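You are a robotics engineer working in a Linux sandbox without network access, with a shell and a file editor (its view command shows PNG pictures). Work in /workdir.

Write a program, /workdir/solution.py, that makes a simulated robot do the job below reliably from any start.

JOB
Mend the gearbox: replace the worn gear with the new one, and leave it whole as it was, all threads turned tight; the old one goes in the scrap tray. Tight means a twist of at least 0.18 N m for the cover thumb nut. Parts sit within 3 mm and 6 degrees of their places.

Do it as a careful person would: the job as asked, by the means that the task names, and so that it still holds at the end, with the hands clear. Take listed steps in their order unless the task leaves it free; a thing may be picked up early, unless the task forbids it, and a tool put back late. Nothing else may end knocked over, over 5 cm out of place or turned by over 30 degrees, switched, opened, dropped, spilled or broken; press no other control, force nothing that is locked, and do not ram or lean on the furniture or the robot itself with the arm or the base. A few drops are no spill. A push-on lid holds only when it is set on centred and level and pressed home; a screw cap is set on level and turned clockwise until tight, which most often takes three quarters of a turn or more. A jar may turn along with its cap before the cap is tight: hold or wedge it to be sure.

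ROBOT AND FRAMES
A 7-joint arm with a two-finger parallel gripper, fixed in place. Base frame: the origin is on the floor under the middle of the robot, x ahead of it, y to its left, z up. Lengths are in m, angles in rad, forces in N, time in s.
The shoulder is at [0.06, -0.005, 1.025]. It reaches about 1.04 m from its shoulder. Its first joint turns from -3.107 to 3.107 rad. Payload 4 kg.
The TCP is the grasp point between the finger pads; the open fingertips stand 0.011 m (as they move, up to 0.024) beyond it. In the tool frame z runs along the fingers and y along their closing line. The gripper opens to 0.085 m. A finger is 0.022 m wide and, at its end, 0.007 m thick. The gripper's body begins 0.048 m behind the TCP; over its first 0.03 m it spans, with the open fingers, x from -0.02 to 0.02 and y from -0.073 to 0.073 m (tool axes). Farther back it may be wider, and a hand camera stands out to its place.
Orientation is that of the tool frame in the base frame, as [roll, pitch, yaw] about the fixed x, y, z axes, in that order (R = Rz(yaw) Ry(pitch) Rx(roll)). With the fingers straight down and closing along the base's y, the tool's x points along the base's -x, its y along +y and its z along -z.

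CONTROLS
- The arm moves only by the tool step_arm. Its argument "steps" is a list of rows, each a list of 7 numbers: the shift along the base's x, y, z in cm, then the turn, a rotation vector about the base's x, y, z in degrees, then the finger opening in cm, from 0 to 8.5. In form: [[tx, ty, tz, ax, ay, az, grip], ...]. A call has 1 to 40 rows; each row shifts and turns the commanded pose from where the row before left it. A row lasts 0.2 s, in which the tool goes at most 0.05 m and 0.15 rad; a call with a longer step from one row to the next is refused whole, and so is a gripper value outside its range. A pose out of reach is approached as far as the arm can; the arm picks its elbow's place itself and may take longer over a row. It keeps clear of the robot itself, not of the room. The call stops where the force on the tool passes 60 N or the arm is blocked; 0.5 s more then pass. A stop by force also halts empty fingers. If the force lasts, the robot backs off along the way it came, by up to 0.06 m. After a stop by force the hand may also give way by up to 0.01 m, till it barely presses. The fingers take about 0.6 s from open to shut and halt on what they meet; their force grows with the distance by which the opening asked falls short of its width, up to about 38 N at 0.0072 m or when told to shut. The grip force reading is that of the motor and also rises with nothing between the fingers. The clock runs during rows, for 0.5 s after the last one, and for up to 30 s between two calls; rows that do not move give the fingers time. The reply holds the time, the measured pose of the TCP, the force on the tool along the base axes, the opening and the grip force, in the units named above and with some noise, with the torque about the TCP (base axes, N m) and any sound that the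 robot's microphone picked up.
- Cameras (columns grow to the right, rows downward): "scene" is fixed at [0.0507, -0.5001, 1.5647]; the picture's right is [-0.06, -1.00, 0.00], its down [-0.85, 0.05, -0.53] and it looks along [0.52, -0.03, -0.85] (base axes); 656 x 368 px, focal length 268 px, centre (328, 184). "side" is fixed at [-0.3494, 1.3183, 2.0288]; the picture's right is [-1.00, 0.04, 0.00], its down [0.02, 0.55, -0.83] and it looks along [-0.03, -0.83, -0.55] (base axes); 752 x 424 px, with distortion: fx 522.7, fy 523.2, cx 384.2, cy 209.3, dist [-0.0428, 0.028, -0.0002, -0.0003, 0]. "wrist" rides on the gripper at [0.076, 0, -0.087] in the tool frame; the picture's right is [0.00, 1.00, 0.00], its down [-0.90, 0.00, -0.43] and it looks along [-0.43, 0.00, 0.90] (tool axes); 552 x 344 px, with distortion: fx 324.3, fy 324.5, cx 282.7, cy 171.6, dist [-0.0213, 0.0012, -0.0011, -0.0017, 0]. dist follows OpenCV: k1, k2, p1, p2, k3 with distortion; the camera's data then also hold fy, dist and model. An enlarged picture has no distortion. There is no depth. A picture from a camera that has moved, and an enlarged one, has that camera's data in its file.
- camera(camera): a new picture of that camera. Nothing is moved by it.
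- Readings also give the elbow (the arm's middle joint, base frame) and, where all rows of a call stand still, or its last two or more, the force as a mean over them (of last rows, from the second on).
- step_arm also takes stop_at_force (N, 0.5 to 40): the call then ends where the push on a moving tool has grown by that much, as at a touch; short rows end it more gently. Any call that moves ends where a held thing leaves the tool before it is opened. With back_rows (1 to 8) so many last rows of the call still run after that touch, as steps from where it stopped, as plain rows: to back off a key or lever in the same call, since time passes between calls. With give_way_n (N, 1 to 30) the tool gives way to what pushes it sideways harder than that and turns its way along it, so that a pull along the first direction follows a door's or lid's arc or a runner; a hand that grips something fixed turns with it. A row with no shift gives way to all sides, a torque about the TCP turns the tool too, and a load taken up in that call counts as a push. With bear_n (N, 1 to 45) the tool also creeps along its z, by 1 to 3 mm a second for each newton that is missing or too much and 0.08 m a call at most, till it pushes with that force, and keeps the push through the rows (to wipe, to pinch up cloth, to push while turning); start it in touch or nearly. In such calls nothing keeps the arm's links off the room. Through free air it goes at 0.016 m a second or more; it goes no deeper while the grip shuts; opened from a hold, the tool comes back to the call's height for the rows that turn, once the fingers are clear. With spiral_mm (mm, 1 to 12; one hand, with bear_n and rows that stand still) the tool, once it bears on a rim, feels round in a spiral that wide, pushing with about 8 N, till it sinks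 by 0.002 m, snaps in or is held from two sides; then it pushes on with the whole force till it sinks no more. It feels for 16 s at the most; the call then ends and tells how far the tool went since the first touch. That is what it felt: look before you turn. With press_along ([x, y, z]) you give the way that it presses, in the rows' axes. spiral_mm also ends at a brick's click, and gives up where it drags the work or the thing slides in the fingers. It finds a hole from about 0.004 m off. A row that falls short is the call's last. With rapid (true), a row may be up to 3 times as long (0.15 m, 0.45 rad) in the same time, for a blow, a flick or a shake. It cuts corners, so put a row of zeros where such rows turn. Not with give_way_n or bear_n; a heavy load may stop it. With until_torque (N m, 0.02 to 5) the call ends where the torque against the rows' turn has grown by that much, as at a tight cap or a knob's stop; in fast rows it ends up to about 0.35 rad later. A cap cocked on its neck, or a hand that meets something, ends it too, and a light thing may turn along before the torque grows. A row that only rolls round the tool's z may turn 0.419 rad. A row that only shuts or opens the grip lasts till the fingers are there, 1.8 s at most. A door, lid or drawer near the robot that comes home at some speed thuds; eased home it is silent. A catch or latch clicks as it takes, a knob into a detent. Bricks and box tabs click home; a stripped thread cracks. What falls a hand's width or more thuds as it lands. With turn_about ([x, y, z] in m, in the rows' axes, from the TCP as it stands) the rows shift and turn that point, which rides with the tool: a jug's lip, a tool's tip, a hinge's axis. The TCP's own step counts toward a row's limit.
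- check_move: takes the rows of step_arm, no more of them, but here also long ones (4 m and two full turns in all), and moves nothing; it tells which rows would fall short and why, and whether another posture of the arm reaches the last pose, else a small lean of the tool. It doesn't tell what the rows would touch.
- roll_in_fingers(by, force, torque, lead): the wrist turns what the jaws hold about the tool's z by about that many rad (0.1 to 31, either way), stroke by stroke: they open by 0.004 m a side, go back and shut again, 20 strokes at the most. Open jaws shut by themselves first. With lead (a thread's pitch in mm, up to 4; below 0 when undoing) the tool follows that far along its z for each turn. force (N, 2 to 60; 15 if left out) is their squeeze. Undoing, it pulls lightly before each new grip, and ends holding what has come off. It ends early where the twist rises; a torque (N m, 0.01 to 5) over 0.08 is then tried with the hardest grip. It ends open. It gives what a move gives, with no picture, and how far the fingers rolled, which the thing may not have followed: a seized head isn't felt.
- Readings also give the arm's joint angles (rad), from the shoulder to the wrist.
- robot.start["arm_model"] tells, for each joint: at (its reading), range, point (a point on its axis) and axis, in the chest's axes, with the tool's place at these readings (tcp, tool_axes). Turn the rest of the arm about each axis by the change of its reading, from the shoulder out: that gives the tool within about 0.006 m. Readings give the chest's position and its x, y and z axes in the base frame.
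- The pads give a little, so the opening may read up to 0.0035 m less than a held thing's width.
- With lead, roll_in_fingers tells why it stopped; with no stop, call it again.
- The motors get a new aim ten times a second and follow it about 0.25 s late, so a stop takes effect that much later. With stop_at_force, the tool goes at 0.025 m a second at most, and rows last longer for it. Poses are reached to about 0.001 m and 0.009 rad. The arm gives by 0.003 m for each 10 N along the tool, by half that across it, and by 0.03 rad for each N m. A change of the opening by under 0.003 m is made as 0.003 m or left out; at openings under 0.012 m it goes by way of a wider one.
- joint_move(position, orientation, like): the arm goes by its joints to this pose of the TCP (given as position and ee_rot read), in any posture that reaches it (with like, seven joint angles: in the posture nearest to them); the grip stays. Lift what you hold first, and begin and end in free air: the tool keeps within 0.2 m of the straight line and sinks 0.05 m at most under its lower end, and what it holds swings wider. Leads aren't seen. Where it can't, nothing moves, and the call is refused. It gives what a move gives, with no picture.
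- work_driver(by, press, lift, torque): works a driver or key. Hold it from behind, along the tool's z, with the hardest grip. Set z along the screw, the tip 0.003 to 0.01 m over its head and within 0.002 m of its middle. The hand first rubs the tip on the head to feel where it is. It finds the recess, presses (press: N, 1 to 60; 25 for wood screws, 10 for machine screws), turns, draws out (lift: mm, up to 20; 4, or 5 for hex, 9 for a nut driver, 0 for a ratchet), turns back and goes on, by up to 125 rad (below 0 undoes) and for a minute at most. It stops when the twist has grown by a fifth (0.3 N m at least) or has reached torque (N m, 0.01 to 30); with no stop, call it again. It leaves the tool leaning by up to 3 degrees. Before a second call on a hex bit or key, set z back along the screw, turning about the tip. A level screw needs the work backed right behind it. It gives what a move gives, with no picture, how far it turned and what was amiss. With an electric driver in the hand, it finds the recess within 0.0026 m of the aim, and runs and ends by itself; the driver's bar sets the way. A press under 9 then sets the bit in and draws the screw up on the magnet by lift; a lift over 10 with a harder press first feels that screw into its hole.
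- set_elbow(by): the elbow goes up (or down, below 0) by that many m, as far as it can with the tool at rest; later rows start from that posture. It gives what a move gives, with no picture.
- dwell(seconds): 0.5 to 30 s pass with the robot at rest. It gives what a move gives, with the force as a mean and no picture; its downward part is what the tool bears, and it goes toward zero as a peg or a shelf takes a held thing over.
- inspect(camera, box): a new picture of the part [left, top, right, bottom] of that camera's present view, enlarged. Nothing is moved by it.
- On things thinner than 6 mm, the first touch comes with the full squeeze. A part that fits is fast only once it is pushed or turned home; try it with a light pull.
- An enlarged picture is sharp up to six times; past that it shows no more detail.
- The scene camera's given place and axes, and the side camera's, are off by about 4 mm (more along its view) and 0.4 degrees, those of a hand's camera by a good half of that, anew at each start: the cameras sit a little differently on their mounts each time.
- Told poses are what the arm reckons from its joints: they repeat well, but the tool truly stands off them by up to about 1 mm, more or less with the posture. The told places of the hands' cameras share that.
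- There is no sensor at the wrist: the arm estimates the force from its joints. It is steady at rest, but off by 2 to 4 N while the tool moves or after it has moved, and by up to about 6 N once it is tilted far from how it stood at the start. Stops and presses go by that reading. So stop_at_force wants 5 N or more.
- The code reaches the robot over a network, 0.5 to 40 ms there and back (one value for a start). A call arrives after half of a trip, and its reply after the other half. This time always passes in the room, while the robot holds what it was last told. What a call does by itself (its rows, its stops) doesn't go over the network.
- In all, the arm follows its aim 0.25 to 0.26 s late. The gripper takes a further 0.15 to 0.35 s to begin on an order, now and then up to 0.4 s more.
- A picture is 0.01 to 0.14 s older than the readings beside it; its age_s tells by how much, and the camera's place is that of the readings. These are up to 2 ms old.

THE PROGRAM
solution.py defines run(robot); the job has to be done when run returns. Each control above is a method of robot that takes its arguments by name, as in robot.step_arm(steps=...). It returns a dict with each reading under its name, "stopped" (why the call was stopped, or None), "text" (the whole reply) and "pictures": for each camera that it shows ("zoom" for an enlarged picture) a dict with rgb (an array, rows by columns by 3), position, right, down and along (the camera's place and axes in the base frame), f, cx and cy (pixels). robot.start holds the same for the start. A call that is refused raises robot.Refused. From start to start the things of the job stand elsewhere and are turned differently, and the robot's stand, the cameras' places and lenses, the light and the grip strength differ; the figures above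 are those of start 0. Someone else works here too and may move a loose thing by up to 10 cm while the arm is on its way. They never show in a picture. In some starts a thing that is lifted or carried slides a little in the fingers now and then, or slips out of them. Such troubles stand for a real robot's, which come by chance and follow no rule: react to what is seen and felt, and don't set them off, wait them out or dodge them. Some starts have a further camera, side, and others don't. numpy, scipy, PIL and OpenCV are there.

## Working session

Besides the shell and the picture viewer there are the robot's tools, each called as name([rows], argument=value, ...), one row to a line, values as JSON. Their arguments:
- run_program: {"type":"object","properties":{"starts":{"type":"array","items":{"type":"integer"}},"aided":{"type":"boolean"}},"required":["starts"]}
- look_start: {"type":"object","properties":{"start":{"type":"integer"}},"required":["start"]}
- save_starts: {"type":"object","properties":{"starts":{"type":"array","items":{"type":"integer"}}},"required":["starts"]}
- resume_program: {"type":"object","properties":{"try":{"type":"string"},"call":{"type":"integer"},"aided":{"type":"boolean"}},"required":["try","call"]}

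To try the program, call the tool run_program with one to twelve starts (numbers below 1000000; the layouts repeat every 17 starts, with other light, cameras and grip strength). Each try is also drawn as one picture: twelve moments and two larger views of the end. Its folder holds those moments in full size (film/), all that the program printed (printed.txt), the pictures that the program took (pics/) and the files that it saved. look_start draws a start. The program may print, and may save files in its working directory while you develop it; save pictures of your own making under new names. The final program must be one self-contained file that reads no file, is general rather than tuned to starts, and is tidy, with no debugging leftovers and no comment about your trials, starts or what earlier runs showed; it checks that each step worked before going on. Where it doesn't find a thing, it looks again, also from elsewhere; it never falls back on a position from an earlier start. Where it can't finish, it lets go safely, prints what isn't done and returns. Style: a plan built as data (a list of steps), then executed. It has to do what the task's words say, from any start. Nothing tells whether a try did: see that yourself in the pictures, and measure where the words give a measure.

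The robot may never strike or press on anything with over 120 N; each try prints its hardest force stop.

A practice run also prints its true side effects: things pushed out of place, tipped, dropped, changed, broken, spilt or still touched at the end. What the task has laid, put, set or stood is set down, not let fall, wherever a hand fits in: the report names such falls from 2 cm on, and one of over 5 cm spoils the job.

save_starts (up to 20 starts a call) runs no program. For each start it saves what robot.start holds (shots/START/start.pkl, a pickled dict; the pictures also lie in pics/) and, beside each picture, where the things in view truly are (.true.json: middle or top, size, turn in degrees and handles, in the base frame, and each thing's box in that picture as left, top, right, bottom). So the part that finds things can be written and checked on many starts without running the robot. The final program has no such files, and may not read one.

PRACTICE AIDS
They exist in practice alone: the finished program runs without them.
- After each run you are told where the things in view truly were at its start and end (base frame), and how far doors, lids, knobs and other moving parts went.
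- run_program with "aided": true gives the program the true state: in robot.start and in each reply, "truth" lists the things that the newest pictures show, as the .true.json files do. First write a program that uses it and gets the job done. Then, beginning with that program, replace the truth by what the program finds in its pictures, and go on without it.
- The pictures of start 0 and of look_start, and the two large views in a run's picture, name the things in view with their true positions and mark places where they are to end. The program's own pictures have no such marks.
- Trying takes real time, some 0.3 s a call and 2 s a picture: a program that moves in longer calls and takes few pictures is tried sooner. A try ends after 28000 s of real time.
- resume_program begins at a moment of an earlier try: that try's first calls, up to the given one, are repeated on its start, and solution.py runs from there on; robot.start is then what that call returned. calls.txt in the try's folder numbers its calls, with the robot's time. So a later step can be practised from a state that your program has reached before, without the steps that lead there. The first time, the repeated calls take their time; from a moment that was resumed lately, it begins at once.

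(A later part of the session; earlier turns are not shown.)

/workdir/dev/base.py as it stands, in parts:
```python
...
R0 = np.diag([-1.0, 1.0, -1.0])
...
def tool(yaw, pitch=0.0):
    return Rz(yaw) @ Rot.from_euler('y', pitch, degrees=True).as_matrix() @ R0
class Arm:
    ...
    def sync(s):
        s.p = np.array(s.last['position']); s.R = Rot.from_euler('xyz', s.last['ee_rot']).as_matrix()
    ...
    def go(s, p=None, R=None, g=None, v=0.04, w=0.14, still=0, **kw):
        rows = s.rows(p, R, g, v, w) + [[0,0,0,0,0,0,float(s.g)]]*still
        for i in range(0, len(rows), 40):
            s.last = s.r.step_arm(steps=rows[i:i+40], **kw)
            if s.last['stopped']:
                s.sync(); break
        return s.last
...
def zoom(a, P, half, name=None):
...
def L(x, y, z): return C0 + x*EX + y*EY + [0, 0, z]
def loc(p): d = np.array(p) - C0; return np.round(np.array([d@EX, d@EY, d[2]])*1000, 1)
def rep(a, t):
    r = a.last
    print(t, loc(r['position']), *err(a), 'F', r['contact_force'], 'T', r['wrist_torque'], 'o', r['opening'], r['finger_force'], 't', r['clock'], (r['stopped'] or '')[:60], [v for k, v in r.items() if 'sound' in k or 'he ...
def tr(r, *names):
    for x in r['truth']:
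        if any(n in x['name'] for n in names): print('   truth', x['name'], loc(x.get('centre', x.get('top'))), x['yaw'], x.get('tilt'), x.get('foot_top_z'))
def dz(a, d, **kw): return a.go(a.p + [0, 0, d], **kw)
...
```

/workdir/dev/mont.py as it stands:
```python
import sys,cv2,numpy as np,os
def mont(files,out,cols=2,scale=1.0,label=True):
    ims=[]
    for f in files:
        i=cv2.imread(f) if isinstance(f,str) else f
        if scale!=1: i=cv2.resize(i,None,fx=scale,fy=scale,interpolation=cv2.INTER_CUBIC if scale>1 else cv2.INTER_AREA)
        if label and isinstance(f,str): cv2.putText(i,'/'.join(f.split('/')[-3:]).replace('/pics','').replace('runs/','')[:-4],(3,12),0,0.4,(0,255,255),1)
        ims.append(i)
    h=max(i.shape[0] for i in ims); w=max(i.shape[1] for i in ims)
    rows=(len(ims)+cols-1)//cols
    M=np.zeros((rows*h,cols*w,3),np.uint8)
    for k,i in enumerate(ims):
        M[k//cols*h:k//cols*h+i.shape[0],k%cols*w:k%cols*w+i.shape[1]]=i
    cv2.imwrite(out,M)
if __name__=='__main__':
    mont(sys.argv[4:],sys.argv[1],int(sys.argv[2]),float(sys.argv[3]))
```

View /workdir/view/a.png

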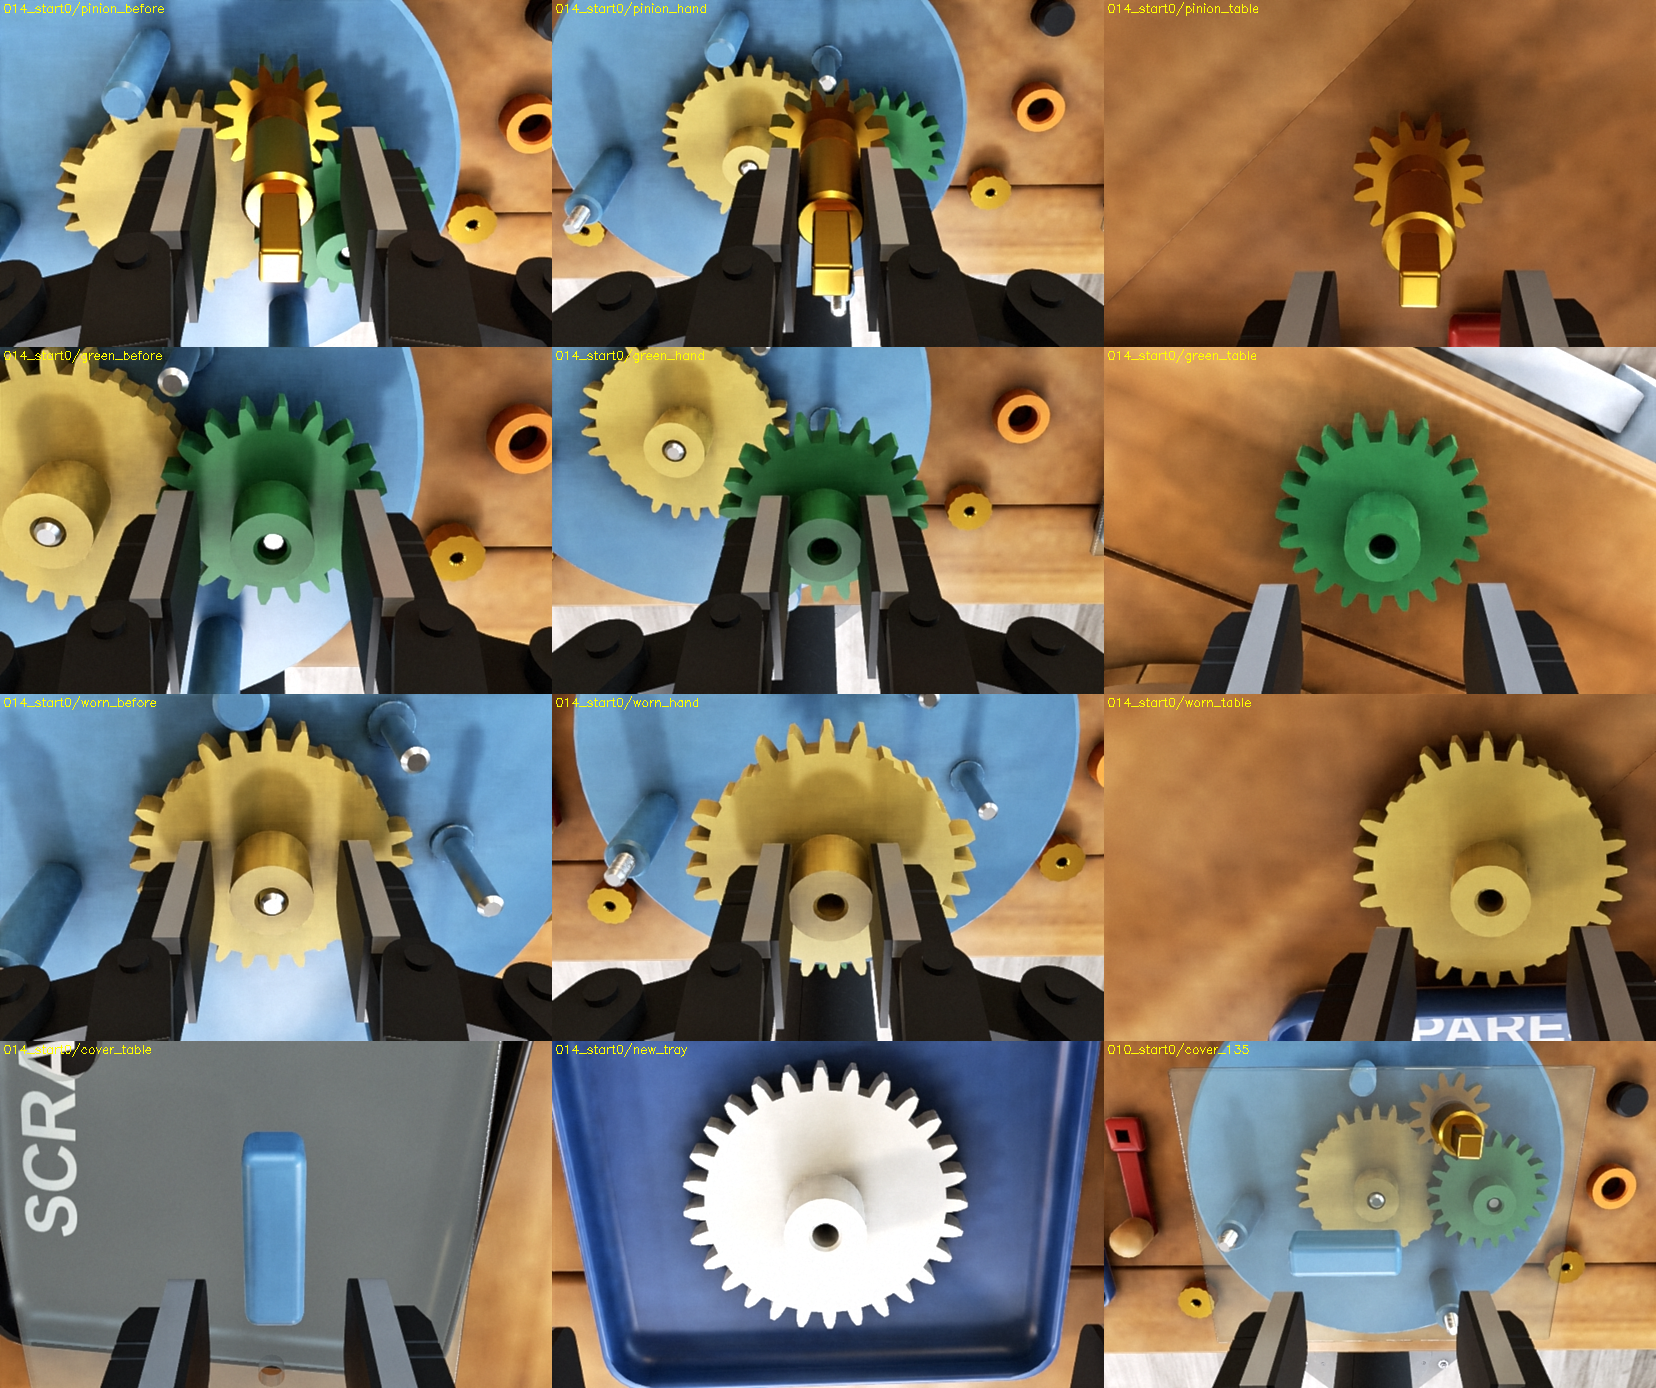

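```bash
cd /workdir; cat > /tmp/q.py <<'E'
import sys; sys.path.insert(0,'dev')
from base import *
for n in ['014_start0/cover_table','006_start0/cap_table','006_start0/crank_table','006_start0/collar_table','009_start0/nut_table','010_start0/nutA_table','005_start0/crank_before','005_start0/cap_before','005_start0/collar_before','014_start0/green_table','014_start0/pinion_table']:
    d=json.load(open(f'runs/{n}.json')); R=np.array(d['rot'])@R0.T
    print(n, loc(d['tcp']), round(math.degrees(math.atan2(R[1,0],R[0,0])),1), d['opening'])
E
python3 /tmp/q.py; sed -n '/^np.set_print/,$p' runs/006_start0/solution.py; cat runs/006_start0/printed.txt | head -20
```

```text
014_start0/cover_table [280.4 -80.1 835.3] 45.1 0.0262
006_start0/cap_table [166.3  19.4 813.9] 45.1 0.04
006_start0/crank_table [-169.3   -0.4  812.1] 134.6 0.0403
006_start0/collar_table [164.8 -40.1 814.1] 45.0 0.0454
009_start0/nut_table [139.8 -99.6 822.3] -0.0 0.0397
010_start0/nutA_table [-140.1 -129.3  819.8] -109.9 0.0403
005_start0/crank_before [ 29.9  33.9 972.6] 43.8 0.04
005_start0/cap_before [ 28.7  34.4 951.6] 44.9 0.0397
005_start0/collar_before [ 29.6  34.6 959.8] 43.9 0.0464
014_start0/green_table [  -1.  -155.4  832.7] -19.7 0.0317
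014_start0/pinion_table [-189.8   56.7  846.4] 135.0 0.0294
over [165.1  20.5 784.1] [ 0.31 -0.39 -0.9 ] [-0.06 -0.06  0.07] F [0.5, -1.5, 4.0] T [0.07, 0.12, -0.11] o 0.0208 37.6 t 11.8  []
touch [165.4  20.3 774.4] [0. 0. 0.] [0. 0. 0.] F [0.7, -1.1, 4.2] T [0.11, 0.23, -0.23] o 0.0208 38.0 t 14.2 stopped in row 9: the force on the tool changed by as much a []
   truth black crank cap [164.3  20.6 756. ] -134.0 0 [0.748, 0.764]
over [-1.697e+02 -3.000e-01  7.884e+02] [-0.43 -0.01  0.9 ] [-0.06 -0.19 -0.32] F [2.2, -1.7, 3.6] T [0.29, 0.49, -0.02] o 0.0224 37.9 t 32.2  []
touch [-170.3   -0.   774.2] [0.17 0.19 2.7 ] [ 0.27 -0.03 -0.44] F [1.9, -0.5, 6.4] T [0.32, 0.32, -0.04] o 0.0221 38.0 t 34.5  []
   truth red churn crank [-170.2  -35.3  769. ] -46.0 1 [0.747, 0.791]
   truth black crank cap [164.3  20.6 756. ] -134.0 0 [0.748, 0.764]
over [165.5 -39.8 783.7] [-0.26 -0.51 -0.3 ] [0.06 0.06 0.01] F [0.5, -1.2, 5.2] T [0.2, 0.12, -0.09] o 0.0301 37.9 t 50.3  []
touch [165.5 -40.  773.9] [0. 0. 0.] [0. 0. 0.] F [0.6, -0.3, 4.1] T [0.02, 0.16, -0.06] o 0.0301 37.5 t 52.6 stopped in row 9: the force on the tool changed by as much a []
   truth orange spacer collar [165.7 -40.2 754. ] -131.0 0 [0.748, 0.76]
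at nut [ 33.7 -55.5 930. ] [-0.09  0.55  0.  ] [-0.23 -0.02 -0.07] F [2.3, -1.9, 0.8] T [0.42, 0.39, -0.34] o 0.0397 0.0 t 59.8  []
clock: 113.0; position: [0.3979, -0.4627, 0.9318]; ee_rot: [3.138, -0.002, 2.135]; contact_force: [-1.0, -2.0, 2.5]; mean force: [-1.02, -2.03, 2.5]; wrist_torque: [0.23, -0.19, -0.25]; opening: 0.0406; finger_force: 0.1;  | 0]]
fingers rolled: -10.001
strokes: 5
   truth cover thumb nut [-62.7 -12.7 909. ] -135.0 0 [0.901, 0.917]
   truth cover thumb nut [ 33.5 -55.1 911. ] 78.0 0 [0.903, 0.919]
clock: 180.6; position: [0.3977, -0.4624, 0.9335]; ee_rot: [-3.133, -0.002, -0.426]; contact_force: [0.1, 0.3, 0.3]; mean force: [0.1, 0.28, 0.19]; wrist_torque: [-0.02, 0.07, -0.19]; opening: 0.0406; finger_force: 0.0;  | 0]]
fingers rolled: -10.001
strokes: 5
   truth cover thumb nut [-62.7 -12.7 909. ] -135.0 0 [0.901, 0.917]
```

```bash
cd /workdir; cat >> dev/base.py <<'E'

def probe(a, x, y, ztop, zseat, yaw, tag, force=5):
    a.go([*a.p[:2], ztop + 0.003], v=0.01); a.go(L(x, y, ztop + 0.003), tool(yaw), still=1)
    a.go(L(x, y, zseat - 0.004), v=0.002, stop_at_force=force); rep(a, tag)
E
cat dev/base.py > solution.py; cat >> solution.py <<'E'
def run(robot):
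    a = Arm(robot); a.g = 3.2
    a.go(L(-0.2713, -0.0798, 0.81), tool(135)); a.go(L(-0.2713, -0.0798, 0.787), v=0.01, still=1); a.go(g=0); rep(a, 'new')
    a.go([*a.p[:2], 0.96]); a.go(L(0, 0, 0.96))
    tr(zoom(a, a.p - [0, 0, 0.03], 0.045, 'new_hand'), 'new', 'cream churn')
    cx, cy = -0.0005, -0.0008
    for dx in (0.003, 0.002, 0.001, 0):
        probe(a, cx + dx, cy, 0.923, 0.897, 135, f'new dx {dx}')
        tr(zoom(a, a.p - [0, 0, 0.03], 0.045, f'new_{dx}'), 'new', 'cream churn')
    a.go(g=3.2, still=2); dz(a, 0.07); tr(zoom(a, L(0, 0, 0.87), 0.05, 'new_on'), 'new', 'cream churn')
    a.go(L(-0.0007, -0.1557, 0.97), tool(-20)); a.go(L(-0.0007, -0.1557, 0.82)); a.go(L(-0.0007, -0.1557, 0.7925), v=0.01, still=1); a.go(g=0); rep(a, 'green')
    a.go([*a.p[:2], 0.97]); a.go(L(0.049, -0.001, 0.97), tool(135))
    for dyaw in (15, 10, 5, -5, 0):
        probe(a, 0.0492, -0.001, 0.932, 0.906, 135 + dyaw, f'green dyaw {dyaw}')
        tr(zoom(a, a.p - [0, 0, 0.03], 0.045, f'green_{dyaw}'), 'new', 'green', 'cream churn')
    a.go(g=3.2, still=2); dz(a, 0.07); tr(zoom(a, L(0.03, 0, 0.87), 0.05, 'green_on'), 'new', 'green')
    a.go(L(-0.1898, 0.0573, 0.975), g=3.0); a.go(L(-0.1898, 0.0573, 0.85)); a.go(L(-0.1898, 0.0573, 0.806), v=0.01, still=1); a.go(g=0); rep(a, 'pinion')
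    a.go([*a.p[:2], 0.975]); a.go(L(0.0292, 0.034, 0.975))
    for dyaw in (15, 10, 5, 0):
        probe(a, 0.0292, 0.034, 0.946, 0.92, 135 + dyaw, f'pinion dyaw {dyaw}')
        tr(zoom(a, a.p - [0, 0, 0.03], 0.045, f'pinion_{dyaw}'), 'new', 'green', 'pinion', 'cream churn')
    a.go(g=3.0, still=2); dz(a, 0.06); tr(zoom(a, L(0.03, 0.02, 0.88), 0.05, 'pinion_on'), 'new', 'green', 'pinion')
    a.go(L(0.2805, -0.0798, 0.98), tool(45), g=2.6); a.go(L(0.2805, -0.0798, 0.82)); a.go(L(0.2805, -0.0798, 0.796), v=0.01, still=1); a.go(g=0); rep(a, 'cover')
    a.go([*a.p[:2], 0.98]); a.go(L(-0.0153, -0.0134, 0.98))
    tr(zoom(a, a.p - [0, 0, 0.03], 0.08, 'cover_hand'), 'cover', 'pinion')
    for dx, dyaw in ((0.002, 0), (0.001, 0), (0, 1.5), (0, 0)):
        probe(a, -0.0153 + dx, -0.0134, 0.965, 0.928, 45 + dyaw, f'cover {dx} {dyaw}')
        tr(zoom(a, a.p - [0, 0, 0.03], 0.08, f'cover_{dx}_{dyaw}'), 'gear cover', 'pinion', 'cream churn')
    a.go(g=2.6, still=2); dz(a, 0.05); tr(zoom(a, L(0.0, 0.0, 0.9), 0.06, 'cover_on'), 'new', 'green', 'pinion', 'gear cover', 'cream churn')
E
```

```text
(no output)
```

resume_program(try="014_start0", call=331, aided=true)

```text
start 0: the program ran to its end; ended at 618 s after 105 calls; force stops 0; side effects: none; picture: runs/015_start0/film.png
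truly, at the start (base frame, m): ice cream churn middle [0.46, -0.477, 0.827], turned -135.0 degrees; new gear middle [0.595, -0.229, 0.764], turned -134.0 degrees; green double gear middle [0.424, -0.512, 0.877], turned -135.0 degrees; brass drive pinion middle [0.464, -0.522, 0.897], turned -135.0 degrees; clear gear cover middle [0.455, -0.476, 0.907], turned -135.0 degrees; orange spacer collar middle [0.464, -0.521, 0.907], turned -135.0 degrees; red churn crank middle [0.488, -0.497, 0.934], turned -135.0 degrees; cover thumb nut middle [0.495, -0.424, 0.909], turned -135.0 degrees; cover thumb nut middle [0.397, -0.462, 0.909], turned -135.0 degrees; black crank cap middle [0.464, -0.521, 0.933], turned -135.0 degrees; worn gear middle [0.46, -0.477, 0.874], turned -135.0 degrees; icream scrap top [0.199, -0.637, 0.752], turned -142.0 degrees; blue spares tray middle [0.602, -0.236, 0.756], turned -134.0 degrees
truly, at the end (base frame, m): ice cream churn middle [0.46, -0.476, 0.827], turned -135.0 degrees; new gear middle [0.46, -0.476, 0.874], turned -131.0 degrees; green double gear middle [0.424, -0.512, 0.884], turned -134.0 degrees; brass drive pinion middle [0.463, -0.522, 0.897], turned -140.0 degrees; clear gear cover middle [0.456, -0.473, 0.921], turned -135.0 degrees; orange spacer collar middle [0.314, -0.566, 0.754], turned -131.0 degrees; red churn crank middle [0.555, -0.332, 0.769], turned -46.0 degrees; cover thumb nut middle [0.467, -0.287, 0.756], turned 94.0 degrees; cover thumb nut middle [0.29, -0.506, 0.756], turned 0.0 degrees; black crank cap middle [0.358, -0.608, 0.756], turned -134.0 degrees; worn gear middle [0.676, -0.31, 0.76], turned -134.0 degrees; icream scrap top [0.199, -0.637, 0.752], turned -142.0 degrees; churn leaflet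 middle [0.658, -0.674, 0.881], turned -135.0 degrees; blue spares tray middle [0.602, -0.236, 0.756], turned -134.0 degrees; scrap tray middle [0.199, -0.637, 0.756], turned -142.0 degrees
.2  -0.7 874. ] -131.0 2 [0.861, 0.887]
   truth green double gear [ 49.7  -0.7 884. ] -134.0 2 [0.868, 0.9]
   truth brass drive pinion [ 29.2  34.  897. ] -140.0 0 [0.862, 0.931]
cover [281.2 -79.4 796.4] [-0.2 -0.8  0.4] [-0.23 -0.06  0.13] F [0.3, 0.0, 5.1] T [-0.29, -0.08, -0.02] o 0.0141 37.6 t 591.9  []
   truth brass drive pinion [ 29.2  34.  897. ] -140.0 0 [0.862, 0.931]
   truth clear gear cover [  1.6  -3.5 959. ] -135.0 0 [0.948, 0.971]
   truth cover thumb nut [-139.8 -129.3  756. ] 94.0 0 [0.748, 0.764]
   truth cover thumb nut [140.2 -99.6 756. ] 0.0 0 [0.748, 0.764]
cover 0.002 0 [-12.9 -12.8 961.3] [0. 0. 0.] [0. 0. 0.] F [0.1, -2.1, 3.2] T [0.49, 0.09, 0.14] o 0.0141 37.8 t 599.2 stopped in row 5: the force on the tool changed by as much a []
   truth ice cream churn [ -1.2  -0.7 827. ] -135.0 0 [0.748, 0.906]
   truth brass drive pinion [ 29.2  34.  897. ] -140.0 0 [0.862, 0.931]
   truth clear gear cover [  3.8  -4.2 941. ] -135.0 0 [0.929, 0.952]
cover 0.001 0 [-13.9 -13.  932. ] [0. 0. 0.] [0. 0. 0.] F [1.4, -0.5, 3.5] T [0.02, 0.26, -0.14] o 0.0141 38.2 t 605.8 stopped in row 22: the force on the tool changed by as much  []
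   truth ice cream churn [ -1.2  -0.7 827. ] -135.0 0 [0.748, 0.906]
   truth brass drive pinion [ 29.2  34.  897. ] -140.0 0 [0.862, 0.932]
   truth clear gear cover [  3.8  -4.2 911. ] -135.0 0 [0.899, 0.923]
cover 0 1.5 [-15.3 -13.7 946.7] [0. 0. 0.] [0. 0. 0.] F [-0.5, -2.3, 5.2] T [0.36, 0.11, -0.28] o 0.0141 37.1 t 611.6 stopped in row 14: the force on the tool changed by as much  []
   truth ice cream churn [ -1.2  -0.7 827. ] -135.0 0 [0.748, 0.906]
   truth brass drive pinion [ 29.2  34.  897. ] -140.0 0 [0.862, 0.932]
   truth clear gear cover [  0.9  -4.2 926. ] -134.0 0 [0.914, 0.937]
cover 0 0 [-15.4 -13.9 960. ] [0. 0. 0.] [0. 0. 0.] F [0.0, -1.9, 1.6] T [0.16, 0.01, -0.3] o 0.0141 38.0 t 615.6 stopped in row 6: the force on the tool changed by as much a []
   truth ice cream churn [ -1.2  -0.7 827. ] -135.0 0 [0.748, 0.906]
   truth brass drive pinion [ 29.2  34.  897. ] -140.0 0 [0.862, 0.931]
   truth clear gear cover [  1.6  -4.9 935. ] -135.0 5 [0.917, 0.953]
   truth ice cream churn [ -1.2  -0.7 827. ] -135.0 0 [0.748, 0.906]
   truth new gear [ -1.2  -0.7 874. ] -131.0 2 [0.861, 0.887]
   truth green double gear [ 49.7  -0.7 884. ] -134.0 2 [0.868, 0.9]
   truth brass drive pinion [ 29.2  34.  897. ] -140.0 0 [0.862, 0.931]
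   truth clear gear cover [ -0.5  -5.6 921. ] -135.0 5 [0.902, 0.94]
```

```bash
cd /workdir; cut -c1-190 runs/015_start0/printed.txt | head -70; python3 dev/mont.py view/a.png 3 1 runs/015_start0/{new_on,green_15,green_0,green_on,pinion_15,pinion_0,pinion_on,cover_hand,cover_0.002_0,cover_0.001_0,cover_0_0,cover_on}.png
```

```text
new [-271.4  -79.9  787.8] [0.  0.1 0.8] [0.06 0.06 0.17] F [1.2, -1.2, 1.3] T [0.18, 0.33, -0.04] o 0.0198 37.8 t 483.5  []
   truth ice cream churn [ -1.2  -0.7 827. ] -135.0 0 [0.748, 0.906]
   truth new gear [  0.2  -0.7 937. ] -134.0 0 [0.925, 0.949]
new dx 0.003 [  2.1  -0.6 923.9] [0. 0. 0.] [0. 0. 0.] F [2.0, -2.8, 4.8] T [0.31, 0.37, 0.11] o 0.0198 38.2 t 491.3 stopped in row 5: the force on the tool changed by as much a []
   truth ice cream churn [ -1.2  -0.7 827. ] -135.0 0 [0.748, 0.906]
   truth new gear [  2.3  -1.4 900. ] -134.0 0 [0.888, 0.912]
new dx 0.002 [  2.1  -0.5 923.8] [0. 0. 0.] [0. 0. 0.] F [0.0, -0.1, 3.4] T [-0.11, 0.01, 0.06] o 0.0198 38.0 t 494.4 stopped in row 5: the force on the tool changed by as much a []
   truth ice cream churn [ -1.2  -0.7 827. ] -135.0 0 [0.748, 0.906]
   truth new gear [  2.3  -1.4 900. ] -134.0 0 [0.888, 0.912]
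new dx 0.001 [ -0.6  -0.7 897.6] [0. 0. 0.] [0. 0. 0.] F [4.7, -1.0, 5.6] T [0.07, 0.3, 0.06] o 0.0198 37.8 t 500.0 stopped in row 17: the force on the tool changed by as much  []
   truth ice cream churn [ -1.2  -0.7 827. ] -135.0 0 [0.748, 0.906]
   truth new gear [ -0.5  -1.4 874. ] -134.0 1 [0.862, 0.886]
new dx 0 [ -0.2  -0.9 922.6] [0. 0. 0.] [0. 0. 0.] F [2.5, -1.3, 1.1] T [0.3, 0.2, 0.0] o 0.0198 37.8 t 503.8 stopped in row 5: the force on the tool changed by as much a []
   truth ice cream churn [ -1.2  -0.7 827. ] -135.0 0 [0.748, 0.906]
   truth new gear [ -0.5  -1.4 899. ] -134.0 0 [0.887, 0.911]
   truth ice cream churn [ -1.2  -0.7 827. ] -135.0 0 [0.748, 0.906]
   truth new gear [ -0.5  -1.4 874. ] -131.0 0 [0.862, 0.886]
green [   0.  -156.1  791.7] [-0.8 -0.2 -0.8] [ 0.07 -0.23  0.09] F [0.4, -2.3, 4.6] T [0.38, 0.14, -0.06] o 0.0179 37.9 t 517.0  []
green dyaw 15 [ 48.9  -0.3 905.8] [0. 0. 0.] [0. 0. 0.] F [5.3, -2.6, 2.8] T [0.27, 0.28, -0.04] o 0.0179 37.1 t 529.2 stopped in row 16: the force on the tool changed by as much  []
   truth ice cream churn [ -1.2  -0.7 827. ] -135.0 0 [0.748, 0.906]
   truth new gear [ -0.5  -1.4 874. ] -131.0 0 [0.862, 0.886]
   truth green double gear [ 49.7  -0.7 878. ] -119.0 1 [0.862, 0.893]
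green dyaw 10 [ 49.4  -0.5 931.3] [0. 0. 0.] [0. 0. 0.] F [3.7, -1.2, 0.2] T [0.14, 0.11, -0.07] o 0.0179 37.6 t 532.9 stopped in row 4: the force on the tool changed by as much a []
   truth ice cream churn [ -1.2  -0.7 827. ] -135.0 0 [0.748, 0.906]
   truth new gear [ -0.5  -1.4 874. ] -131.0 0 [0.862, 0.886]
   truth green double gear [ 49.   -1.4 903. ] -123.0 1 [0.887, 0.919]
green dyaw 5 [ 49.9  -1.8 932.9] [0. 0. 0.] [0. 0. 0.] F [1.1, -2.0, 4.4] T [0.36, -0.07, -0.15] o 0.0179 38.0 t 536.0 stopped in row 4: the force on the tool changed by as much a []
   truth ice cream churn [ -1.2  -0.7 827. ] -135.0 0 [0.748, 0.906]
   truth new gear [ -0.5  -1.4 874. ] -131.0 0 [0.862, 0.886]
   truth green double gear [ 49.7  -2.1 905. ] -128.0 1 [0.888, 0.921]
green dyaw -5 [ 49.4  -0.9 921.4] [0. 0. 0.] [0. 0. 0.] F [4.1, 0.5, 3.3] T [-0.16, 0.52, -0.09] o 0.0179 37.6 t 540.2 stopped in row 9: the force on the tool changed by as much a []
   truth ice cream churn [ -1.2  -0.7 827. ] -135.0 0 [0.748, 0.906]
   truth new gear [ -0.5  -1.4 874. ] -131.0 0 [0.862, 0.886]
   truth green double gear [ 49.7  -0.7 893. ] -139.0 2 [0.877, 0.91]
green dyaw 0 [ 49.3  -1.6 933.3] [0. 0. 0.] [0. 0. 0.] F [0.3, -0.3, 3.3] T [0.11, 0.21, -0.06] o 0.0179 37.9 t 543.3 stopped in row 3: the force on the tool changed by as much a []
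   truth ice cream churn [ -1.2  -0.7 827. ] -135.0 0 [0.748, 0.906]
   truth new gear [ -0.5  -1.4 874. ] -131.0 0 [0.862, 0.886]
   truth green double gear [ 49.   -2.8 905. ] -134.0 1 [0.889, 0.921]
   truth new gear [ -1.2  -0.7 874. ] -131.0 2 [0.861, 0.887]
   truth green double gear [ 49.7  -0.7 884. ] -133.0 2 [0.868, 0.901]
pinion [-189.6   57.3  806.1] [-0.1 -0.1  0.1] [-0.13  0.21 -0.11] F [0.1, 0.0, 2.3] T [0.03, -0.02, -0.1] o 0.016 37.9 t 556.6  []
pinion dyaw 15 [ 29.1  33.5 934.4] [0. 0. 0.] [0. 0. 0.] F [-0.3, -1.5, 4.7] T [0.15, 0.12, -0.31] o 0.016 37.7 t 567.9 stopped in row 10: the force on the tool changed by as much  []
   truth ice cream churn [ -1.2  -0.7 827. ] -135.0 0 [0.748, 0.906]
   truth new gear [ -1.2  -0.7 874. ] -131.0 2 [0.861, 0.888]
   truth green double gear [ 49.7  -0.7 884. ] -133.0 2 [0.867, 0.901]
   truth brass drive pinion [ 29.2  34.  911. ] -122.0 1 [0.876, 0.946]
pinion dyaw 10 [ 29.   34.2 934. ] [0. 0. 0.] [0. 0. 0.] F [1.2, 0.0, 5.3] T [0.02, 0.16, -0.08] o 0.016 37.5 t 572.4 stopped in row 11: the force on the tool changed by as much  []
   truth ice cream churn [ -1.2  -0.7 827. ] -135.0 0 [0.748, 0.906]
   truth new gear [ -1.2  -0.7 874. ] -131.0 2 [0.861, 0.888]
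   truth green double gear [ 49.7  -0.7 884. ] -132.0 2 [0.867, 0.901]
   truth brass drive pinion [ 29.2  35.4 911. ] -127.0 2 [0.875, 0.946]
pinion dyaw 5 [ 29.2  34.1 932.4] [0. 0. 0.] [0. 0. 0.] F [1.2, -1.5, 2.2] T [0.32, 0.29, -0.04] o 0.016 37.6 t 576.8 stopped in row 10: the force on the tool changed by as much  []
   truth ice cream churn [ -1.2  -0.7 827. ] -135.0 0 [0.748, 0.906]
   truth new gear [ -1.2  -0.7 874. ] -131.0 2 [0.861, 0.887]
   truth green double gear [ 49.7  -0.7 884. ] -134.0 2 [0.868, 0.9]
   truth brass drive pinion [ 29.2  35.4 909. ] -132.0 2 [0.874, 0.944]
pinion dyaw 0 [ 29.1  33.9 922.6] [0. 0. 0.] [0. 0. 0.] F [1.2, -0.7, 2.5] T [0.06, 0.32, -0.12] o 0.016 37.9 t 582.5 stopped in row 16: the force on the tool changed by as much  []
   truth ice cream churn [ -1.2  -0.7 827. ] -135.0 0 [0.748, 0.906]
   truth new gear [ -1.2  -0.7 874. ] -131.0 2 [0.861, 0.887]
   truth green double gear [ 49.7  -0.7 884. ] -134.0 2 [0.868, 0.9]
   truth brass drive pinion [ 29.9  34.7 899. ] -137.0 2 [0.864, 0.935]
   truth new gear [ -1.2  -0.7 874. ] -131.0 2 [0.861, 0.887]
   truth green double gear [ 49.7  -0.7 884. ] -134.0 2 [0.868, 0.9]
   truth brass drive pinion [ 29.2  34.  897. ] -140.0 0 [0.862, 0.931]
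cover [281.2 -79.4 796.4] [-0.2 -0.8  0.4] [-0.23 -0.06  0.13] F [0.3, 0.0, 5.1] T [-0.29, -0.08, -0.02] o 0.0141 37.6 t 591.9  []
   truth brass drive pinion [ 29.2  34.  897. ] -140.0 0 [0.862, 0.931]
   truth clear gear cover [  1.6  -3.5 959. ] -135.0 0 [0.948, 0.971]
   truth cover thumb nut [-139.8 -129.3  756. ] 94.0 0 [0.748, 0.764]
   truth cover thumb nut [140.2 -99.6 756. ] 0.0 0 [0.748, 0.764]
cover 0.002 0 [-12.9 -12.8 961.3] [0. 0. 0.] [0. 0. 0.] F [0.1, -2.1, 3.2] T [0.49, 0.09, 0.14] o 0.0141 37.8 t 599.2 stopped in row 5: the force on the tool changed by as much a []
```

View /workdir/view/a.png

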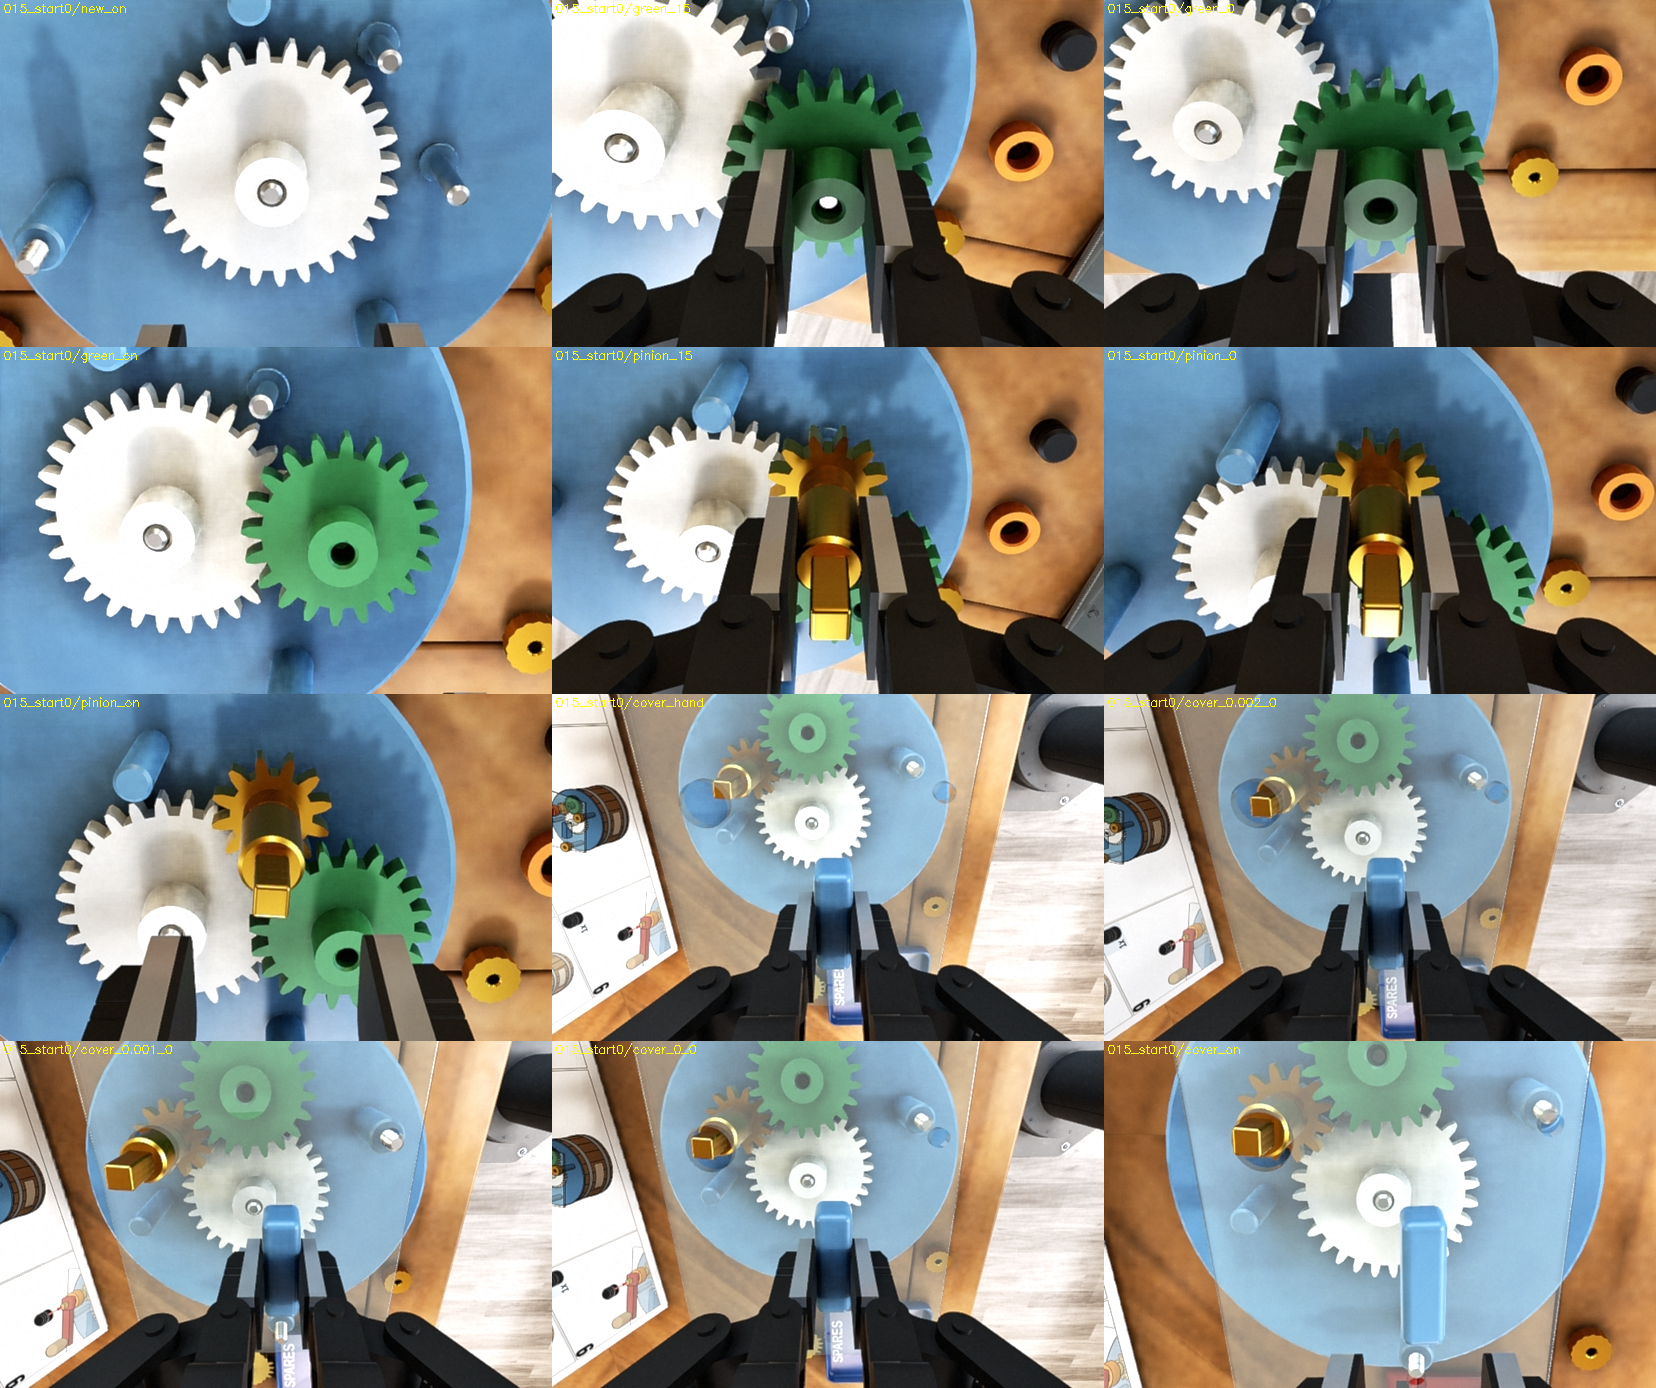

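```bash
cd /workdir; sed -n 330,345p runs/015_start0/calls.txt; cat >> dev/base.py <<'E'
def spiral(a, x, y, ztop, yaw, tag, bear=8, mm=3):
    a.go([*a.p[:2], ztop + 0.003], v=0.01); a.go(L(x, y, ztop + 0.002), tool(yaw), still=1); rep(a, tag + ' over')
    a.last = a.r.step_arm(steps=[[0, 0, 0, 0, 0, 0, a.g]]*2, bear_n=bear, spiral_mm=mm); a.sync(); rep(a, tag)
    print('     TEXT', a.last['stopped'], '|', a.last['text'][a.last['text'].find(']]'):][:400])
E
cat dev/base.py > solution.py; cat >> solution.py <<'E'
def run(robot):
    a = Arm(robot); a.g = 0
    for dx, dy in ((0.003, 0), (0, 0.0015), (-0.001, -0.001), (0, 0)):
        spiral(a, -0.0012 + dx, -0.0005 + dy, 0.923, 134, f'new {dx} {dy}')
        tr(zoom(a, a.p - [0, 0, 0.03], 0.045, f'new_{dx}'), 'new', 'cream churn')
    a.go(g=3.2, still=2); dz(a, 0.07); tr(zoom(a, L(0, 0, 0.87), 0.05, 'new_on'), 'new', 'cream churn')
    a.go(L(-0.0007, -0.1557, 0.97), tool(-20)); a.go(L(-0.0007, -0.1557, 0.82)); a.go(L(-0.0007, -0.1557, 0.7925), v=0.01, still=1); a.go(g=0); rep(a, 'green')
    a.go([*a.p[:2], 0.97]); a.go(L(0.049, -0.001, 0.97), tool(135))
    for dyaw in (15, 0):
        spiral(a, 0.0492 + 0.001, -0.001, 0.932, 134 + dyaw, f'green dyaw {dyaw}')
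        tr(zoom(a, a.p - [0, 0, 0.03], 0.045, f'green_{dyaw}'), 'new', 'green', 'cream churn')
    a.go(g=3.2, still=2); dz(a, 0.07); tr(zoom(a, L(0.03, 0, 0.87), 0.05, 'green_on'), 'new', 'green')
    a.go(L(-0.1898, 0.0573, 0.975), g=3.0); a.go(L(-0.1898, 0.0573, 0.85)); a.go(L(-0.1898, 0.0573, 0.806), v=0.01, still=1); a.go(g=0); rep(a, 'pinion')
    a.go([*a.p[:2], 0.975]); a.go(L(0.0292, 0.034, 0.975))
    for dyaw in (15, 0):
        spiral(a, 0.0292, 0.035, 0.946, 136 + dyaw, f'pinion dyaw {dyaw}')
        tr(zoom(a, a.p - [0, 0, 0.03], 0.045, f'pinion_{dyaw}'), 'new', 'green', 'pinion', 'cream churn')
    a.go(g=3.0, still=2); dz(a, 0.06); tr(zoom(a, L(0.03, 0.02, 0.88), 0.05, 'pinion_on'), 'new', 'green', 'pinion')
    a.go(L(0.2805, -0.0798, 0.98), tool(45), g=2.6); a.go(L(0.2805, -0.0798, 0.82)); a.go(L(0.2805, -0.0798, 0.796), v=0.01, still=1); a.go(g=0); rep(a, 'cover')
    a.go([*a.p[:2], 0.98]); a.go(L(-0.0153, -0.0134, 0.98))
    tr(zoom(a, a.p - [0, 0, 0.03], 0.08, 'cover_hand'), 'cover', 'pinion')
    spiral(a, -0.0145, -0.0134, 0.95, 45, f'cover')
    tr(zoom(a, a.p - [0, 0, 0.03], 0.08, f'cover_in'), 'gear cover', 'pinion', 'cream churn')
E
grep -n inspect runs/015_start0/calls.txt | sed -n '40,60p' | head -0
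```

```text
330 479.8 s step_arm
331 479.8 s inspect
332 481.1 s step_arm
333 482.4 s step_arm
334 483.5 s step_arm
335 485.2 s step_arm
336 487.5 s step_arm
337 487.5 s inspect
338 488.8 s step_arm
339 489.8 s step_arm
340 491.3 s step_arm
341 491.3 s inspect
342 492.0 s step_arm
343 493.0 s step_arm
344 494.4 s step_arm
345 494.4 s inspect
```

resume_program(try="015_start0", call=337, aided=true)

```text
start 0: the program ran to its end; ended at 633 s after 64 calls; force stops 0; side effects: icream cover is still touched; picture: runs/016_start0/film.png
truly, at the start (base frame, m): ice cream churn middle [0.46, -0.477, 0.827], turned -135.0 degrees; new gear middle [0.595, -0.229, 0.764], turned -134.0 degrees; green double gear middle [0.424, -0.512, 0.877], turned -135.0 degrees; brass drive pinion middle [0.464, -0.522, 0.897], turned -135.0 degrees; clear gear cover middle [0.455, -0.476, 0.907], turned -135.0 degrees; orange spacer collar middle [0.464, -0.521, 0.907], turned -135.0 degrees; red churn crank middle [0.488, -0.497, 0.934], turned -135.0 degrees; cover thumb nut middle [0.495, -0.424, 0.909], turned -135.0 degrees; cover thumb nut middle [0.397, -0.462, 0.909], turned -135.0 degrees; black crank cap middle [0.464, -0.521, 0.933], turned -135.0 degrees; worn gear middle [0.46, -0.477, 0.874], turned -135.0 degrees; icream scrap top [0.199, -0.637, 0.752], turned -142.0 degrees; blue spares tray middle [0.602, -0.236, 0.756], turned -134.0 degrees
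truly, at the end (base frame, m): ice cream churn middle [0.459, -0.475, 0.827], turned -135.0 degrees; new gear middle [0.459, -0.475, 0.874], turned -134.0 degrees; green double gear middle [0.423, -0.511, 0.877], turned -134.0 degrees; brass drive pinion middle [0.462, -0.521, 0.897], turned -133.0 degrees; clear gear cover middle [0.453, -0.475, 0.908], turned -134.0 degrees; orange spacer collar middle [0.314, -0.566, 0.754], turned -131.0 degrees; red churn crank middle [0.555, -0.332, 0.769], turned -46.0 degrees; cover thumb nut middle [0.467, -0.287, 0.756], turned 94.0 degrees; cover thumb nut middle [0.29, -0.506, 0.756], turned 0.0 degrees; black crank cap middle [0.358, -0.608, 0.756], turned -134.0 degrees; worn gear middle [0.676, -0.31, 0.76], turned -134.0 degrees; icream scrap top [0.199, -0.637, 0.752], turned -142.0 degrees; churn leaflet middle [0.658, -0.674, 0.881], turned -135.0 degrees; blue spares tray middle [0.602, -0.236, 0.756], turned -134.0 degrees; scrap tray middle [0.199, -0.637, 0.756], turned -142.0 degrees
in row 2: it sank and bears again, or is held from t []
     TEXT stopped in row 2: it sank and bears again, or is held from two sides; the commanded pose is now the measured one | ]]
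stopped in row 2: it sank and bears again, or is held from two sides; the commanded pose is now the measured one
   truth ice cream churn [  0.2  -0.7 827. ] -136.0 0 [0.748, 0.906]
   truth new gear [ -0.5  -1.4 874. ] -135.0 0 [0.862, 0.886]
   truth green double gear [ 50.4  -1.4 878. ] -135.0 2 [0.861, 0.894]
   truth brass drive pinion [ 30.6  34.  904. ] -120.0 1 [0.869, 0.939]
pinion dyaw 0 over [ 29.4  35.1 947.8] [ 0.  -0.2 -0.2] [ 0.23 -0.04  0.09] F [1.7, -1.1, 1.7] T [0.13, 0.38, -0.07] o 0.016 38.0 t 594.0  []
pinion dyaw 0 [ 29.8  33.  919.1] [0. 0. 0.] [0. 0. 0.] F [1.7, -2.0, 5.2] T [0.33, 0.2, 0.03] o 0.016 37.8 t 599.5 stopped in row 2: it sank and bears again, or is held from t []
     TEXT stopped in row 2: it sank and bears again, or is held from two sides; the commanded pose is now the measured one | ]]
stopped in row 2: it sank and bears again, or is held from two sides; the commanded pose is now the measured one
   truth ice cream churn [  0.2  -0.7 827. ] -136.0 0 [0.748, 0.906]
   truth new gear [ -0.5  -1.4 874. ] -135.0 0 [0.862, 0.886]
   truth green double gear [ 50.4  -1.4 877. ] -135.0 0 [0.862, 0.893]
   truth brass drive pinion [ 29.9  33.3 897. ] -135.0 1 [0.862, 0.932]
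   truth new gear [ -0.5  -1.4 874. ] -135.0 0 [0.862, 0.886]
   truth green double gear [ 50.4  -1.4 877. ] -135.0 0 [0.862, 0.893]
   truth brass drive pinion [ 29.9  33.3 897. ] -134.0 0 [0.862, 0.931]
cover [280.8 -79.4 795.8] [ 0.1 -0.5 -0.2] [ 0.11 -0.23  0.05] F [1.9, -0.4, 5.1] T [0.12, 0.57, 0.0] o 0.0141 37.5 t 608.9  []
   truth brass drive pinion [ 29.9  33.3 897. ] -134.0 0 [0.862, 0.931]
   truth clear gear cover [  1.6  -3.5 957. ] -135.0 2 [0.942, 0.972]
   truth cover thumb nut [-139.8 -129.3  756. ] 94.0 0 [0.748, 0.764]
   truth cover thumb nut [140.2 -99.6 756. ] 0.0 0 [0.748, 0.764]
cover over [-14.8 -13.2 951.2] [ 0.3  0.1 -0.8] [ 0.2  -0.14  0.05] F [3.1, -1.9, 2.8] T [0.11, 0.43, -0.03] o 0.0141 37.9 t 614.6  []
cover [-14.2 -15.4 928.8] [0. 0. 0.] [0. 0. 0.] F [11.0, 1.8, 7.9] T [0.21, 0.22, -0.09] o 0.0141 37.5 t 633.0  []
     TEXT None | ]]
   truth ice cream churn [ -1.2  -2.1 827. ] -135.0 0 [0.748, 0.907]
   truth brass drive pinion [ 29.2  32.6 897. ] -133.0 0 [0.862, 0.932]
   truth clear gear cover [  3.1  -6.3 908. ] -134.0 0 [0.896, 0.919]
```

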